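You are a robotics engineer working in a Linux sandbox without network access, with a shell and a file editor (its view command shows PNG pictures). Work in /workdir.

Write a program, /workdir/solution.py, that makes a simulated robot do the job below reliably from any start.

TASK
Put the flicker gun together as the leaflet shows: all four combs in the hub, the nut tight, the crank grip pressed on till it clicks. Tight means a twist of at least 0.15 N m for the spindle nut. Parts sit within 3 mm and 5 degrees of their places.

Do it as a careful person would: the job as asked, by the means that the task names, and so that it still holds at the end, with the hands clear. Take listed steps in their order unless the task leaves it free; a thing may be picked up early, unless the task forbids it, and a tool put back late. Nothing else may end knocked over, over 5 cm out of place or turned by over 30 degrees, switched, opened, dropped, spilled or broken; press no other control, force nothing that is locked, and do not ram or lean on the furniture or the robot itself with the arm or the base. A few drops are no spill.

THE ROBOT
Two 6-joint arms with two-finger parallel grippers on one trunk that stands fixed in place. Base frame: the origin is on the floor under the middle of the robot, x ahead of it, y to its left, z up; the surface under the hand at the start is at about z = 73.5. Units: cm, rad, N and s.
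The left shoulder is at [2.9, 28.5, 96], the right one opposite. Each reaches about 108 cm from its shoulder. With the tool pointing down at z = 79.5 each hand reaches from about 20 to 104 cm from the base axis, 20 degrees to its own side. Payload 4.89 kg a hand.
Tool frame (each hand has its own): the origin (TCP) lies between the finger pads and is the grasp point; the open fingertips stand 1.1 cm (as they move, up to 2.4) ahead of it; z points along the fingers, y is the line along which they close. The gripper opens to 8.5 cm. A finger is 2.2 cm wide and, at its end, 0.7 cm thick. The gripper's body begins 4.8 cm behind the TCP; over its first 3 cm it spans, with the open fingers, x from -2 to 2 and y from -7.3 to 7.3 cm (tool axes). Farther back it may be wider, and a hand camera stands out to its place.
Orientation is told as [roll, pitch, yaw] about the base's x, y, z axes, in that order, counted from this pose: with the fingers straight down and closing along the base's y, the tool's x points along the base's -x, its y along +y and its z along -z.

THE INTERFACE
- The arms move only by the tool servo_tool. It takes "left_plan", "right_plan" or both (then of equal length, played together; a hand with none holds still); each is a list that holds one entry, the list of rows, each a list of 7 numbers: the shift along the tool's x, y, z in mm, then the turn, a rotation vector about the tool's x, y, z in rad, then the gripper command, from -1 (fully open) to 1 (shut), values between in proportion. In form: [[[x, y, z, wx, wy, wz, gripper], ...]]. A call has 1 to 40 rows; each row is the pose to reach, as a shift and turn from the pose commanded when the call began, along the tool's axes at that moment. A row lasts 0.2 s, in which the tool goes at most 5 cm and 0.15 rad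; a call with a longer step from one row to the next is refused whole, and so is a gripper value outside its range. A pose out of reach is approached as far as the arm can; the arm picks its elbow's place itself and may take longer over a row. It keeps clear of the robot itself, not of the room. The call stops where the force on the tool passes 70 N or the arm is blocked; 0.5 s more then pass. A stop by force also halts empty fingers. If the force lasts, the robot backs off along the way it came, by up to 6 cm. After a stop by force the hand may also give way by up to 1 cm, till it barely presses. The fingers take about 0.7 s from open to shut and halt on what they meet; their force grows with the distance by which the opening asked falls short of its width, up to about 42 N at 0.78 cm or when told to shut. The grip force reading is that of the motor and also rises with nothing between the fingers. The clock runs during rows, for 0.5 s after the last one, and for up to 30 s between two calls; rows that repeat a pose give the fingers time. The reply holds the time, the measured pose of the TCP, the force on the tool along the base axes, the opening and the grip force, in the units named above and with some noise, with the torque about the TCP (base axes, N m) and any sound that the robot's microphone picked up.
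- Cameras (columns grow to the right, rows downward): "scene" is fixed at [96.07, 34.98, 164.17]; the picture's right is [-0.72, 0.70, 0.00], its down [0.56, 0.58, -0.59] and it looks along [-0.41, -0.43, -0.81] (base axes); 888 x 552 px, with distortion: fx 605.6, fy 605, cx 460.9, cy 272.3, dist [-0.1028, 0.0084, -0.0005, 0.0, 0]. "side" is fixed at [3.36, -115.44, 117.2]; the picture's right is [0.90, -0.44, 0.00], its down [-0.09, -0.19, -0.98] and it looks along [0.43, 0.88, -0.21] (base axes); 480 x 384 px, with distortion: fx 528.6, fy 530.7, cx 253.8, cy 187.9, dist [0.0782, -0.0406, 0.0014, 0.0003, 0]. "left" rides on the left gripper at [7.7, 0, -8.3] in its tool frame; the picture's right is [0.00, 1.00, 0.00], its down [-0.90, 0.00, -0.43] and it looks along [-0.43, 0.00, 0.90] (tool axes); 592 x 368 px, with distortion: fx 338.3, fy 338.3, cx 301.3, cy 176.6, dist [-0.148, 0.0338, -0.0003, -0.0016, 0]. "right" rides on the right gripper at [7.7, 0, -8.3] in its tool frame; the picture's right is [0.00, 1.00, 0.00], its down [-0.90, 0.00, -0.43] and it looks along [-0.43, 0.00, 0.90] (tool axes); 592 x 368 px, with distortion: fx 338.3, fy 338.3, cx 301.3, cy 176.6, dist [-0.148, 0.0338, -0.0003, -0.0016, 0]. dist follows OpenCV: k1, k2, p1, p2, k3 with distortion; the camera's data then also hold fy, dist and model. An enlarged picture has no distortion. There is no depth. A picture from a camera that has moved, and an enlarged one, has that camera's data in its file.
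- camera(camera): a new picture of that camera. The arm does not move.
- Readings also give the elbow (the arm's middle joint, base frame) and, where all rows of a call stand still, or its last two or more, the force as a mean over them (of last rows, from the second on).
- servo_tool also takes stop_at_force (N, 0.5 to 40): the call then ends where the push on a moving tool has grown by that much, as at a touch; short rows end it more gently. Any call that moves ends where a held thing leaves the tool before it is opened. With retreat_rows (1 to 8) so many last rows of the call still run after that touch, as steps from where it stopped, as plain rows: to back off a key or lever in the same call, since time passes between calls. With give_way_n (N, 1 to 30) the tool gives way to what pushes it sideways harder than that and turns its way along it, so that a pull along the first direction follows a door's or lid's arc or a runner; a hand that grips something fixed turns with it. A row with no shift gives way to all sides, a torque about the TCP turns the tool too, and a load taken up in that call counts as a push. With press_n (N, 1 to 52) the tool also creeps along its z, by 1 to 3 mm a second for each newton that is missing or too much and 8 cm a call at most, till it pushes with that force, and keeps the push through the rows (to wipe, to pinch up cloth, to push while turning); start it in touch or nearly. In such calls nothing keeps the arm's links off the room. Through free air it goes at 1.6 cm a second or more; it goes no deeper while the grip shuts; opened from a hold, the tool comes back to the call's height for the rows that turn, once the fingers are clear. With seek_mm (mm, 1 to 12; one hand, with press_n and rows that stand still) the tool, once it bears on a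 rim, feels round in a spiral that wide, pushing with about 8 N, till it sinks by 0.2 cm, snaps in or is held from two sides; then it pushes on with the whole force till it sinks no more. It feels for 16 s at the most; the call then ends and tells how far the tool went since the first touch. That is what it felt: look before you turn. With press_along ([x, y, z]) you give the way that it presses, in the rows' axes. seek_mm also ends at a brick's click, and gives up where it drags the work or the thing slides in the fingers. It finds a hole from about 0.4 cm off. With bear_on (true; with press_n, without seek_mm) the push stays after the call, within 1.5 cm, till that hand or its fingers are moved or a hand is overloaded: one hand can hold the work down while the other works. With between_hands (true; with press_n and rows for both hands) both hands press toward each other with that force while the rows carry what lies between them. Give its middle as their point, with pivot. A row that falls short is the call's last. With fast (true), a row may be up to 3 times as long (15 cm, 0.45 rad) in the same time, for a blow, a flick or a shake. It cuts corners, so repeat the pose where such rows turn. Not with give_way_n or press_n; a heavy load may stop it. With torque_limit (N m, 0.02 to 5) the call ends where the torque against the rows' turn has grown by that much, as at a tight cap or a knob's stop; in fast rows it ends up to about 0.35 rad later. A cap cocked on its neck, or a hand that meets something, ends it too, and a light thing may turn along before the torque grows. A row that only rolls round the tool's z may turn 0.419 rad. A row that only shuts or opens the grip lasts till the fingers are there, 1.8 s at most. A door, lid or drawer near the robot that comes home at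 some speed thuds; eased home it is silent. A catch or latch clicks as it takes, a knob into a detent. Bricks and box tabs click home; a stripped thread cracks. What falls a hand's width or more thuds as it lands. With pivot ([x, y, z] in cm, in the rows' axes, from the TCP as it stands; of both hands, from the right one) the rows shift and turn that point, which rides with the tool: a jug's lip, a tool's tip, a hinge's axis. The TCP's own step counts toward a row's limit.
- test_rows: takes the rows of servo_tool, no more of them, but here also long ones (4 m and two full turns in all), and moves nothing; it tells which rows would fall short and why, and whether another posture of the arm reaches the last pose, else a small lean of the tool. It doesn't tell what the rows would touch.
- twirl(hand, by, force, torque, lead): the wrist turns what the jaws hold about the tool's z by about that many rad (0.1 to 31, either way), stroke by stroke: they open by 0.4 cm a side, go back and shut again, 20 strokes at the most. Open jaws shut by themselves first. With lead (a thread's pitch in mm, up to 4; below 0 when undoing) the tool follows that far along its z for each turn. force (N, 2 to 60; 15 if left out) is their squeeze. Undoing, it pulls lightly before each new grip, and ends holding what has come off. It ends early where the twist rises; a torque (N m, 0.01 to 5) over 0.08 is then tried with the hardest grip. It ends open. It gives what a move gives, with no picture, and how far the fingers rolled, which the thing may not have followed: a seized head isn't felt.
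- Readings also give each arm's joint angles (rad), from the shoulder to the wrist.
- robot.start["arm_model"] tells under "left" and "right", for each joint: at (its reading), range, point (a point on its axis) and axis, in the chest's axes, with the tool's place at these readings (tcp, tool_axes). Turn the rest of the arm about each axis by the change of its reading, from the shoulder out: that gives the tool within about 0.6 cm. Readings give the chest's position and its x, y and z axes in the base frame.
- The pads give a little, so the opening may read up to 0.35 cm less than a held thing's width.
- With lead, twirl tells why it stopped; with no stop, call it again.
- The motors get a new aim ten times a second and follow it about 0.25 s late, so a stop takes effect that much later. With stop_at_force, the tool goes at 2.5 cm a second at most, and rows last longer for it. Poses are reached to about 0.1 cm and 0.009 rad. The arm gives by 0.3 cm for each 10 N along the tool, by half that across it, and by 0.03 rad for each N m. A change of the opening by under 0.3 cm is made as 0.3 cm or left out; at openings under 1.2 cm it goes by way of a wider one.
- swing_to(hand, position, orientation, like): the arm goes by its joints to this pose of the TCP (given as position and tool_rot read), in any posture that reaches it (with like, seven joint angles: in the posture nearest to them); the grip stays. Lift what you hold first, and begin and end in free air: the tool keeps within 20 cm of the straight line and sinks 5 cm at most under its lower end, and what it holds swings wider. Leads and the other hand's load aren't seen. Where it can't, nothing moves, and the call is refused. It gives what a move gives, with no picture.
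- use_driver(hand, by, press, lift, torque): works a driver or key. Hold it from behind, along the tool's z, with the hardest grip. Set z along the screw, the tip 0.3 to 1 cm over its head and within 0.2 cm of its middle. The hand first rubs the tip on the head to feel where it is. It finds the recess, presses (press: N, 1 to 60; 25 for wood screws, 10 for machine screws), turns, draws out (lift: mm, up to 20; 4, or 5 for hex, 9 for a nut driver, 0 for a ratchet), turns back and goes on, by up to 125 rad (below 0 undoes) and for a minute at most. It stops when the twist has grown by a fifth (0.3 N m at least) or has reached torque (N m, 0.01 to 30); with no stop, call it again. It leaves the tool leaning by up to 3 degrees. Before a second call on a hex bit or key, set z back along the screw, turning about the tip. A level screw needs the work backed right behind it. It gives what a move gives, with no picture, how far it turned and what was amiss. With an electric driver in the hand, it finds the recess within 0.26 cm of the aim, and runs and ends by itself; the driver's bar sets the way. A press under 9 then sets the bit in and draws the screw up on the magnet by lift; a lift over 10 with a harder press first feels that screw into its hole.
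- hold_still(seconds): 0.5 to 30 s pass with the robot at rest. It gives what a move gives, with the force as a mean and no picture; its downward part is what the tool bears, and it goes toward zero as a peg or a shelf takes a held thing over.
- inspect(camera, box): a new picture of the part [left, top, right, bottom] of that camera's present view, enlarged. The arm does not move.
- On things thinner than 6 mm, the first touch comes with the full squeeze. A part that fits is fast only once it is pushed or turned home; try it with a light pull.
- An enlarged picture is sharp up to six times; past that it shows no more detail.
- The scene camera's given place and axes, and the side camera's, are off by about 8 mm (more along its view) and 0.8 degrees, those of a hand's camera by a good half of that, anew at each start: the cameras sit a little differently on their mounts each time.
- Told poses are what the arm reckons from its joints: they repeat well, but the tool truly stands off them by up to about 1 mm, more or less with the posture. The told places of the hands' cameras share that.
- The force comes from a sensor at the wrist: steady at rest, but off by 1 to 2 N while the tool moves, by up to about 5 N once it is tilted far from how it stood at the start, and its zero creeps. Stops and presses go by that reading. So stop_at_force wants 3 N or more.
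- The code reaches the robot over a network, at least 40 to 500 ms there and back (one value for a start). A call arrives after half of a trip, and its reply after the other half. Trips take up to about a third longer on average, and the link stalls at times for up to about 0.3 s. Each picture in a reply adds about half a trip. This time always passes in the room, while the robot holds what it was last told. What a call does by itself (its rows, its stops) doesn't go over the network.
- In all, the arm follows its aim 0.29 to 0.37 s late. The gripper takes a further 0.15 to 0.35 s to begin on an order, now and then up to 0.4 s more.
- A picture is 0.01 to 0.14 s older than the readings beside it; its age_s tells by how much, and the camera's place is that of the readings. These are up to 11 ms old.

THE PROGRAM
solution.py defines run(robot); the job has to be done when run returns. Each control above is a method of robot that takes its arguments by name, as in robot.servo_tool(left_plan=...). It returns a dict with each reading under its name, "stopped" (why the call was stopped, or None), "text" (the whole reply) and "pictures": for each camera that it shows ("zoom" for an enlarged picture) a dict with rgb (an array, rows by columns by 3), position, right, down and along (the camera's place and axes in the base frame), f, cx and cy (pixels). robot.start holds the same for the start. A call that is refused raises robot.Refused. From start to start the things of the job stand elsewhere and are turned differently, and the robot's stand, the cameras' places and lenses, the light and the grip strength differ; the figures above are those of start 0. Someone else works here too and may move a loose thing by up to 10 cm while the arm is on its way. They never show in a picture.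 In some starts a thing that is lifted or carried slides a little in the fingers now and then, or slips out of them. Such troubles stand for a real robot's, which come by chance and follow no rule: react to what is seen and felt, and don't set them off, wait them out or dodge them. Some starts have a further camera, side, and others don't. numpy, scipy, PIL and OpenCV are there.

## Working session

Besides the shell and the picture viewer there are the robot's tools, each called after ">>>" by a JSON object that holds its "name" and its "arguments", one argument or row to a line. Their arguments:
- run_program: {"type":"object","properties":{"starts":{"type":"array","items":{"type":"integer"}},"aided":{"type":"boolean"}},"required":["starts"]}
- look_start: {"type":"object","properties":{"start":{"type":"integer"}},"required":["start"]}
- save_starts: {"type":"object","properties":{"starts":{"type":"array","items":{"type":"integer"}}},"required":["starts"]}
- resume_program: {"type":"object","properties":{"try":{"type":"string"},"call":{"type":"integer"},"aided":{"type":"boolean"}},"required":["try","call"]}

Start 0 reads:
t: 0.0
left_position: [53.28, 17.43, 107.21]
left_tool_rot: [0.0, -0.002, 0.0]
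left_ft_force: [0.0, 0.0, 0.0]
left_wrist_torque: [0.0, 0.0, 0.0]
left_width: 8.52
left_grip_force: 0.1
left_joint angles: [0.225, 0.07, 0.0, 1.681, 1.751, 1.571, 0.225]
left_elbow: [8.71, 40.7, 138.4]
right_position: [56.45, -29.37, 103.26]
right_tool_rot: [0.0, 0.0, 0.0]
right_ft_force: [0.0, 0.0, 0.0]
right_wrist_torque: [0.0, 0.0, 0.0]
right_width: 8.52
right_grip_force: 0.0
right_joint angles: [-0.016, 0.061, 0.0, 1.792, 1.855, 1.571, -0.016]
right_elbow: [8.59, -41.31, 138.38]
chest position: [-0.0, -0.0, 96.01]
chest axes: [[1.0, -0.0002, 0.0], [0.0002, 1.0, 0.0], [0.0, 0.0, 1.0]]
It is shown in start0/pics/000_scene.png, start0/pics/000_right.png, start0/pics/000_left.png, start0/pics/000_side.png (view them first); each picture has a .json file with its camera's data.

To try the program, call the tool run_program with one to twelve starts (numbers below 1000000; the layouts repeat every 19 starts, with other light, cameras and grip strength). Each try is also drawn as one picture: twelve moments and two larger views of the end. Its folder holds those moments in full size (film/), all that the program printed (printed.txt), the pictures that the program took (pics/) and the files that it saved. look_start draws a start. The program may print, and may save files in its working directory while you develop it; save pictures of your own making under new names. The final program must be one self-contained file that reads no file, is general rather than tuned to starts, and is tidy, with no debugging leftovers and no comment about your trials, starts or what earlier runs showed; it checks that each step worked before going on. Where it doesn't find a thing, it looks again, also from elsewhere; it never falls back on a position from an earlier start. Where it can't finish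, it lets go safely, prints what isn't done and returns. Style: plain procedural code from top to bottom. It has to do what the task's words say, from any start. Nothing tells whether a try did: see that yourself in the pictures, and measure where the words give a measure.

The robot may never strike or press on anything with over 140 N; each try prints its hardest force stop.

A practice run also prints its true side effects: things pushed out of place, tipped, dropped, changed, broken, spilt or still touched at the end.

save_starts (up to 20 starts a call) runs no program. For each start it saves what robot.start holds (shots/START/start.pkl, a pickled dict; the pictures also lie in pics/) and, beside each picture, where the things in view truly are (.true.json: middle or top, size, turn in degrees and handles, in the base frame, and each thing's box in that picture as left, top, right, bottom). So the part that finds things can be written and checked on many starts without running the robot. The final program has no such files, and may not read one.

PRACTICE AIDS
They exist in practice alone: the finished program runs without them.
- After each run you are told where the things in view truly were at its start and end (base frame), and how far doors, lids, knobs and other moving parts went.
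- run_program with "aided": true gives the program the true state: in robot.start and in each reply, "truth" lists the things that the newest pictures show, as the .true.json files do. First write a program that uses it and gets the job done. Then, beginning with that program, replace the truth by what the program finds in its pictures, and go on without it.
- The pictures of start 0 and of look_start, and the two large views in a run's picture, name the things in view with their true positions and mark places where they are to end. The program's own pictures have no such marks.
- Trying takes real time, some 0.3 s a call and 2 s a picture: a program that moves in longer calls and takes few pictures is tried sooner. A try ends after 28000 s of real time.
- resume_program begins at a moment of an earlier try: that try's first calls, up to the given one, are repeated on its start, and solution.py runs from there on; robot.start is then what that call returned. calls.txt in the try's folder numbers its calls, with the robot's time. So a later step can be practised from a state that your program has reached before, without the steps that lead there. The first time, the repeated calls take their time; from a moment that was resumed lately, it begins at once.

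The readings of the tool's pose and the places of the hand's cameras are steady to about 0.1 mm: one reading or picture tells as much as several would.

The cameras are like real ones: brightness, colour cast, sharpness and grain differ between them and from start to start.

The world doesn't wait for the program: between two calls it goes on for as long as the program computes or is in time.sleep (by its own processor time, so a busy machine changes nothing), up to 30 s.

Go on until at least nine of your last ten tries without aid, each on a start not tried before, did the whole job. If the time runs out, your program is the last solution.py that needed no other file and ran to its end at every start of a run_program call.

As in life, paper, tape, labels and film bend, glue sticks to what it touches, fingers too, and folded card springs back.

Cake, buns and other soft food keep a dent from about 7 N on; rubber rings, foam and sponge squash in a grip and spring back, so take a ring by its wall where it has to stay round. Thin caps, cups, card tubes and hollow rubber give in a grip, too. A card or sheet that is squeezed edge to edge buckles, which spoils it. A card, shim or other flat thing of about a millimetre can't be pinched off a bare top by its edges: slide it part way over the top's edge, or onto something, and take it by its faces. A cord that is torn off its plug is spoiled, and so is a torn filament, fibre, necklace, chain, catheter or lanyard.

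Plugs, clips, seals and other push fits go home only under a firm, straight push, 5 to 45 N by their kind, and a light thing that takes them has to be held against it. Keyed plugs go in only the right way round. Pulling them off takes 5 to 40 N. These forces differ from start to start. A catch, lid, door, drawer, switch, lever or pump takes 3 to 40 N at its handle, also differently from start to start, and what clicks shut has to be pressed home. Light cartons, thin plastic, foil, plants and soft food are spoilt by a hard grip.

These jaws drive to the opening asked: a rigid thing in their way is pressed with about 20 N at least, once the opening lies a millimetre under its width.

```bash
cd /workdir; ls -laR . | head -50; cat start0/pics/*.json; nproc; python3 -c "import cv2, scipy, numpy; print(cv2.__version__, scipy.__version__, numpy.__version__)"
```

```text
.:
total 16
drwxr-xr-x  4 agent agent 4096 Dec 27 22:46 .
drwxr-xr-x 22 root  root  4096 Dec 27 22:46 ..
drwxr-xr-x  2 agent agent 4096 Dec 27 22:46 pics
drwxr-xr-x  3 agent agent 4096 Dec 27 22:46 start0

./pics:
total 8
drwxr-xr-x 2 agent agent 4096 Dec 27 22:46 .
drwxr-xr-x 4 agent agent 4096 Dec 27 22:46 ..

./start0:
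total 12
drwxr-xr-x 3 agent agent 4096 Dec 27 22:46 .
drwxr-xr-x 4 agent agent 4096 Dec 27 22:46 ..
drwxr-xr-x 2 agent agent 4096 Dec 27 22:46 pics

./start0/pics:
total 1528
drwxr-xr-x 2 agent agent   4096 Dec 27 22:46 .
drwxr-xr-x 3 agent agent   4096 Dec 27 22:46 ..
-rw-r--r-- 1 agent agent    273 Jan  1  1970 000_left.json
-rw-r--r-- 1 agent agent 264837 Jan  1  1970 000_left.png
-rw-r--r-- 1 agent agent    274 Jan  1  1970 000_right.json
-rw-r--r-- 1 agent agent 250540 Jan  1  1970 000_right.png
-rw-r--r-- 1 agent agent    272 Jan  1  1970 000_scene.json
-rw-r--r-- 1 agent agent 738512 Jan  1  1970 000_scene.png
-rw-r--r-- 1 agent agent    273 Jan  1  1970 000_side.json
-rw-r--r-- 1 agent agent 276791 Jan  1  1970 000_side.png
{"position": [45.52, 17.5, 115.52], "right": [-0.0011, 1.0, -0.0006], "down": [0.9024, 0.0012, 0.4309], "along": [0.4309, -0.0001, -0.9024], "f": 338.3, "cx": 301.3, "cy": 176.6, "fy": 338.3, "dist": [-0.148, 0.0338, -0.0003, -0.0016, 0], "model": "radial", "age_s": 0.034}{"position": [48.73, -29.38, 111.57], "right": [-0.0023, 1.0, -0.0007], "down": [0.9026, 0.0024, 0.4304], "along": [0.4304, 0.0004, -0.9026], "f": 338.3, "cx": 301.3, "cy": 176.6, "fy": 338.3, "dist": [-0.148, 0.0338, -0.0003, -0.0016, 0], "model": "radial", "age_s": 0.039}{"position": [96.07, 34.98, 164.17], "right": [-0.7184, 0.6957, 0.0], "down": [0.5605, 0.5788, -0.5923], "along": [-0.4121, -0.4255, -0.8057], "f": 605.6, "cx": 460.9, "cy": 272.3, "fy": 605.0, "dist": [-0.1028, 0.0084, -0.0005, 0.0, 0], "model": "radial", "age_s": 0.032}{"position": [3.36, -115.44, 117.2], "right": [0.8965, -0.443, 0.0], "down": [-0.0933, -0.1888, -0.9776], "along": [0.4331, 0.8764, -0.2106], "f": 528.6, "cx": 253.8, "cy": 187.9, "fy": 530.7, "dist": [0.0782, -0.0406, 0.0014, 0.0003, 0], "model":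 "radial", "age_s": 0.021}2
4.12.0 1.16.1 2.3.5
```

View /workdir/start0/pics/000_scene.png

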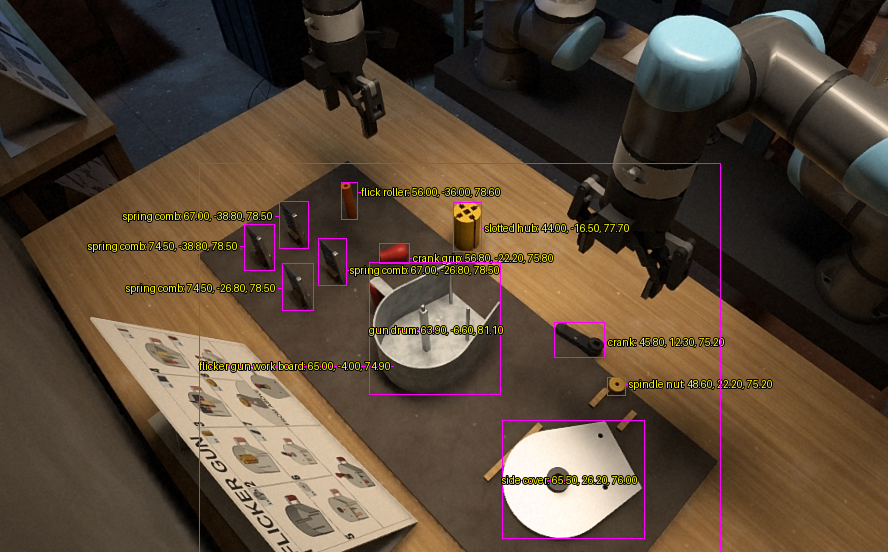

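View /workdir/start0/pics/000_right.png

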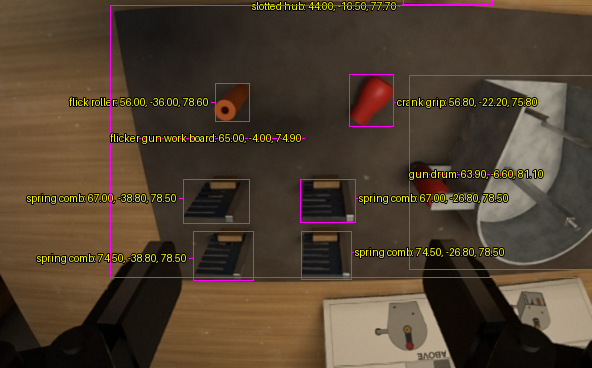

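View /workdir/start0/pics/000_left.png

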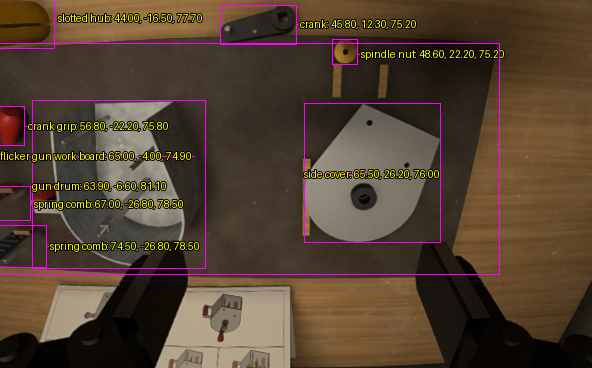

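View /workdir/start0/pics/000_side.png

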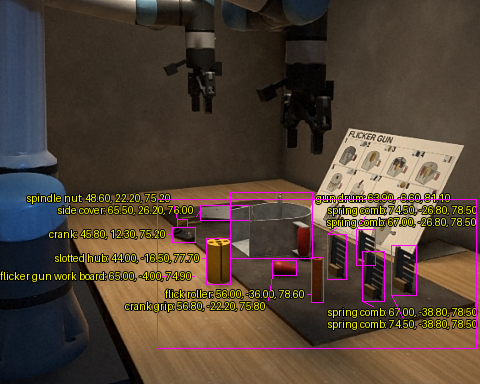

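>>> {"name": "save_starts", "arguments": {
  "starts": [0,1,2,3,4,5,6,7,8,9,10,11,12,13,14,15,16,17,18]
}}

```text
shots/0: start.pkl, pics/000_scene.true.json, pics/000_right.true.json, pics/000_left.true.json, pics/000_side.true.json
shots/1: start.pkl, pics/000_scene.true.json, pics/000_right.true.json, pics/000_left.true.json, pics/000_side.true.json
shots/2: start.pkl, pics/000_scene.true.json, pics/000_right.true.json, pics/000_left.true.json, pics/000_side.true.json
shots/3: start.pkl, pics/000_scene.true.json, pics/000_right.true.json, pics/000_left.true.json, pics/000_side.true.json
shots/4: start.pkl, pics/000_scene.true.json, pics/000_right.true.json, pics/000_left.true.json, pics/000_side.true.json
shots/5: start.pkl, pics/000_scene.true.json, pics/000_right.true.json, pics/000_left.true.json, pics/000_side.true.json
shots/6: start.pkl, pics/000_scene.true.json, pics/000_right.true.json, pics/000_left.true.json, pics/000_side.true.json
shots/7: start.pkl, pics/000_scene.true.json, pics/000_right.true.json, pics/000_left.true.json, pics/000_side.true.json
shots/8: start.pkl, pics/000_scene.true.json, pics/000_right.true.json, pics/000_left.true.json, pics/000_side.true.json
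shots/9: start.pkl, pics/000_scene.true.json, pics/000_right.true.json, pics/000_left.true.json, pics/000_side.true.json
shots/10: start.pkl, pics/000_scene.true.json, pics/000_right.true.json, pics/000_left.true.json, pics/000_side.true.json
shots/11: start.pkl, pics/000_scene.true.json, pics/000_right.true.json, pics/000_left.true.json, pics/000_side.true.json
shots/12: start.pkl, pics/000_scene.true.json, pics/000_right.true.json, pics/000_left.true.json, pics/000_side.true.json
shots/13: start.pkl, pics/000_scene.true.json, pics/000_right.true.json, pics/000_left.true.json, pics/000_side.true.json
shots/14: start.pkl, pics/000_scene.true.json, pics/000_right.true.json, pics/000_left.true.json, pics/000_side.true.json
shots/15: start.pkl, pics/000_scene.true.json, pics/000_right.true.json, pics/000_left.true.json, pics/000_side.true.json
shots/16: start.pkl, pics/000_scene.true.json, pics/000_right.true.json, pics/000_left.true.json, pics/000_side.true.json
shots/17: start.pkl, pics/000_scene.true.json, pics/000_right.true.json, pics/000_left.true.json, pics/000_side.true.json
shots/18: start.pkl, pics/000_scene.true.json, pics/000_right.true.json, pics/000_left.true.json, pics/000_side.true.json
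```

```bash
cd /workdir; ls shots/0 shots/0/pics; cat shots/0/pics/000_scene.true.json | python3 -m json.tool | head -400; python3 -c "
import pickle
d=pickle.load(open('shots/0/start.pkl','rb'))
for k,v in d.items():
    if k=='pictures':
        for c,p in v.items(): print(c,{a:(b if a!='rgb' else b.shape) for a,b in p.items()})
    else: print(k,v)
"
```

```text
shots/0:
pics
start.pkl

shots/0/pics:
000_left.json
000_left.png
000_left.true.json
000_right.json
000_right.png
000_right.true.json
000_scene.json
000_scene.png
000_scene.true.json
000_side.json
000_side.png
000_side.true.json
{
    "time_s": 0.0,
    "things": [
        {
            "name": "slotted hub",
            "centre": [
                44.0,
                -16.5,
                77.7
            ],
            "size": [
                4.9,
                4.9,
                8.4
            ],
            "yaw": 80.0,
            "tilt": 0,
            "foot_top_z": [
                73.5,
                81.9
            ],
            "box": [
                453,
                202,
                481,
                251
            ]
        },
        {
            "name": "spring comb",
            "centre": [
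                67.0,
                -26.8,
                78.5
            ],
            "size": [
                5.3,
                0.8,
                8.4
            ],
            "yaw": -90.0,
            "tilt": 2,
            "foot_top_z": [
                74.2,
                82.8
            ],
            "box": [
                318,
                238,
                346,
                285
            ]
        },
        {
            "name": "spring comb",
            "centre": [
                67.0,
                -38.8,
                78.5
            ],
            "size": [
                5.3,
                0.8,
                8.4
            ],
            "yaw": -90.0,
            "tilt": 2,
            "foot_top_z": [
                74.2,
                82.8
            ],
            "box": [
                279,
                201,
                308,
                248
            ]
        },
        {
            "name": "spring comb",
            "centre": [
                74.5,
                -26.8,
                78.5
            ],
            "size": [
                5.3,
                0.8,
                8.4
            ],
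            "yaw": -90.0,
            "tilt": 2,
            "foot_top_z": [
                74.2,
                82.8
            ],
            "box": [
                282,
                263,
                313,
                310
            ]
        },
        {
            "name": "spring comb",
            "centre": [
                74.5,
                -38.8,
                78.5
            ],
            "size": [
                5.3,
                0.8,
                8.4
            ],
            "yaw": -90.0,
            "tilt": 2,
            "foot_top_z": [
                74.2,
                82.8
            ],
            "box": [
                244,
                224,
                274,
                270
            ]
        },
        {
            "name": "flick roller",
            "centre": [
                56.0,
                -36.0,
                78.6
            ],
            "size": [
                1.8,
                1.8,
                8.4
            ],
            "yaw": -90.0,
            "tilt": 0,
            "foot_top_z": [
                74.4,
                82.8
            ],
            "box": [
                341,
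                182,
                357,
                219
            ]
        },
        {
            "name": "side cover",
            "centre": [
                65.5,
                26.2,
                76.0
            ],
            "size": [
                15.6,
                18.8,
                1.7
            ],
            "yaw": -113.0,
            "tilt": 0,
            "foot_top_z": [
                75.2,
                76.9
            ],
            "box": [
                502,
                420,
                644,
                538
            ]
        },
        {
            "name": "crank",
            "centre": [
                45.8,
                12.3,
                75.2
            ],
            "size": [
                8.5,
                2.6,
                2.2
            ],
            "yaw": -78.0,
            "tilt": 18,
            "foot_top_z": [
                73.5,
                76.9
            ],
            "box": [
                554,
                322,
                604,
                357
            ]
        },
        {
            "name": "spindle nut",
            "centre": [
                48.6,
                22.2,
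                75.2
            ],
            "size": [
                2.7,
                2.7,
                1.6
            ],
            "yaw": 175.0,
            "tilt": 0,
            "foot_top_z": [
                74.4,
                76.0
            ],
            "box": [
                607,
                377,
                625,
                395
            ]
        },
        {
            "name": "crank grip",
            "centre": [
                56.8,
                -22.2,
                75.8
            ],
            "size": [
                3.1,
                3.0,
                4.9
            ],
            "yaw": -120.0,
            "tilt": 82,
            "foot_top_z": [
                74.0,
                77.7
            ],
            "box": [
                379,
                243,
                409,
                263
            ]
        },
        {
            "name": "gun drum",
            "centre": [
                63.9,
                -6.6,
                81.1
            ],
            "size": [
                20.8,
                18.8,
                13.5
            ],
            "yaw": -90.0,
            "tilt": 0,
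            "foot_top_z": [
                74.4,
                87.9
            ],
            "box": [
                369,
                262,
                500,
                394
            ]
        },
        {
            "name": "flicker gun work board",
            "centre": [
                65.0,
                -4.0,
                74.9
            ],
            "size": [
                90.0,
                36.0,
                2.9
            ],
            "yaw": -90.0,
            "tilt": 0,
            "foot_top_z": [
                73.5,
                76.4
            ],
            "box": [
                199,
                163,
                720,
                573
            ]
        }
    ]
}
stopped None
text t: 0.0
left_position: [53.28, 17.43, 107.21]
left_tool_rot: [0.0, -0.002, 0.0]
left_ft_force: [0.0, 0.0, 0.0]
left_wrist_torque: [0.0, 0.0, 0.0]
left_width: 8.52
left_grip_force: 0.1
left_joint angles: [0.225, 0.07, 0.0, 1.681, 1.751, 1.571, 0.225]
left_elbow: [8.71, 40.7, 138.4]
right_position: [56.45, -29.37, 103.26]
right_tool_rot: [0.0, 0.0, 0.0]
right_ft_force: [0.0, 0.0, 0.0]
right_wrist_torque: [0.0, 0.0, 0.0]
right_width: 8.52
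right_grip_force: 0.0
right_joint angles: [-0.016, 0.061, 0.0, 1.792, 1.855, 1.571, -0.016]
right_elbow: [8.59, -41.31, 138.38]
chest position: [-0.0, -0.0, 96.01]
chest axes: [[1.0, -0.0002, 0.0], [0.0002, 1.0, 0.0], [0.0, 0.0, 1.0]]
t 0.0
left_position [53.28, 17.43, 107.21]
left_tool_rot [0.0, -0.002, 0.0]
left_ft_force [0.0, 0.0, 0.0]
left_wrist_torque [0.0, 0.0, 0.0]
left_width 8.52
left_grip_force 0.1
left_joint angles [0.225, 0.07, 0.0, 1.681, 1.751, 1.571, 0.225]
left_elbow [8.71, 40.7, 138.4]
right_position [56.45, -29.37, 103.26]
right_tool_rot [0.0, 0.0, 0.0]
right_ft_force [0.0, 0.0, 0.0]
right_wrist_torque [0.0, 0.0, 0.0]
right_width 8.52
right_grip_force 0.0
right_joint angles [-0.016, 0.061, 0.0, 1.792, 1.855, 1.571, -0.016]
right_elbow [8.59, -41.31, 138.38]
chest position [-0.0, -0.0, 96.01]
chest axes [[1.0, -0.0002, 0.0], [0.0002, 1.0, 0.0], [0.0, 0.0, 1.0]]
scene {'position': array([ 96.07,  34.98, 164.17]), 'right': array([-0.7184,  0.6957,  0.    ]), 'down': array([ 0.5605,  0.5788, -0.5923]), 'along': array([-0.4121, -0.4255, -0.8057]), 'f': 605.6, 'cx': 460.9, 'cy': 272.3, 'fy': 605.0, 'dist': array([-0.1028,  0.0084, -0.0005,  0.    ,  0.    ]), 'model': 'radial', 'age_s': 0.032, 'rgb': (552, 888, 3)}
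right {'position': array([ 48.73, -29.38, 111.57]), 'right': array([-2.3e-03,  1.0e+00, -7.0e-04]), 'down': array([0.9026, 0.0024, 0.4304]), 'along': array([ 4.304e-01,  4.000e-04, -9.026e-01]), 'f': 338.3, 'cx': 301.3, 'cy': 176.6, 'fy': 338.3, 'dist': array([-0.148 ,  0.0338, -0.0003, -0.0016,  0.    ]), 'model': 'radial', 'age_s': 0.039, 'rgb': (368, 592, 3)}
left {'position': array([ 45.52,  17.5 , 115.52]), 'right': array([-1.1e-03,  1.0e+00, -6.0e-04]), 'down': array([0.9024, 0.0012, 0.4309]), 'along': array([ 4.309e-01, -1.000e-04, -9.024e-01]), 'f': 338.3, 'cx': 301.3, 'cy': 176.6, 'fy': 338.3, 'dist': array([-0.148 ,  0.0338, -0.0003, -0.0016,  0.    ]), 'model': 'radial', 'age_s': 0.034, 'rgb': (368, 592, 3)}
side {'position': array([   3.36, -115.44,  117.2 ]), 'right': array([ 0.8965, -0.443 ,  0.    ]), 'down': array([-0.0933, -0.1888, -0.9776]), 'along': array([ 0.4331,  0.8764, -0.2106]), 'f': 528.6, 'cx': 253.8, 'cy': 187.9, 'fy': 530.7, 'dist': array([ 0.0782, -0.0406,  0.0014,  0.0003,  0.    ]), 'model': 'radial', 'age_s': 0.021, 'rgb': (384, 480, 3)}
arm_model {'left': {'at': [0.2248, 0.06981, 0.0, 1.6804, 1.75144, 1.57097, 0.2248], 'range': [[-2.96706, 2.96706], [-1.65806, 1.95477], [0.0, 0.0], [0.03491, 2.86234], [-1.15192, 4.76475], [-2.96706, 2.96706], [-3.05433, 3.05433]], 'point': [[6.0, 42.0, 0.0], [2.92, 28.55, 0.0], [2.92, 28.55, 0.0], [8.74, 40.66, 42.4], [46.34, 32.06, 35.4], [43.5, 19.68, 35.4], [53.26, 17.45, 25.41]], 'axis': [[0.0, 0.0, -1.0], [0.2229, 0.9748, 0.0], [0.0, 0.0, 0.0], [0.2229, 0.9748, 0.0], [-0.2229, -0.9748, 0.0], [0.9748, -0.2229, 0.0011], [-0.0011, 0.0001, 1.0]], 'slides': [False, False, False, False, False, False, False], 'tcp': [53.28, 17.45, 11.21], 'tool_axes': [[-1.0, 0.0, -0.0011], [0.0, 1.0, -0.0001], [0.0011, -0.0001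, -1.0]]}, 'right': {'at': [-0.01484, 0.06126, 0.0, 1.7928, 1.85459, 1.5708, -0.01588], 'range': [[-2.96706, 2.96706], [-1.65806, 1.95477], [0.0, 0.0], [0.03491, 2.86234], [-1.15192, 4.76475], [-2.96706, 2.96706], [-3.05433, 3.05433]], 'point': [[6.0, -42.0, 0.0], [6.21, -28.2, 0.0], [6.21, -28.2, 0.0], [8.61, -41.34, 42.42], [46.24, -41.9, 31.47], [46.43, -29.2, 31.47], [56.44, -29.35, 21.47]], 'axis': [[0.0, 0.0, 1.0], [0.0149, 0.9999, 0.0], [0.0, 0.0, 0.0], [0.0149, 0.9999, 0.0], [-0.0149, -0.9999, 0.0], [-0.9999, 0.0149, -0.0006], [0.0006, 0.0001, -1.0]], 'slides': [False, False, False, False, False, False, False], 'tcp': [56.45, -29.35, 7.27], 'tool_axes': [[-1.0, -0.001, -0.0006], [-0.001, 1.0, 0.0001], [0.0006, 0.0001, -1.0]]}}
```

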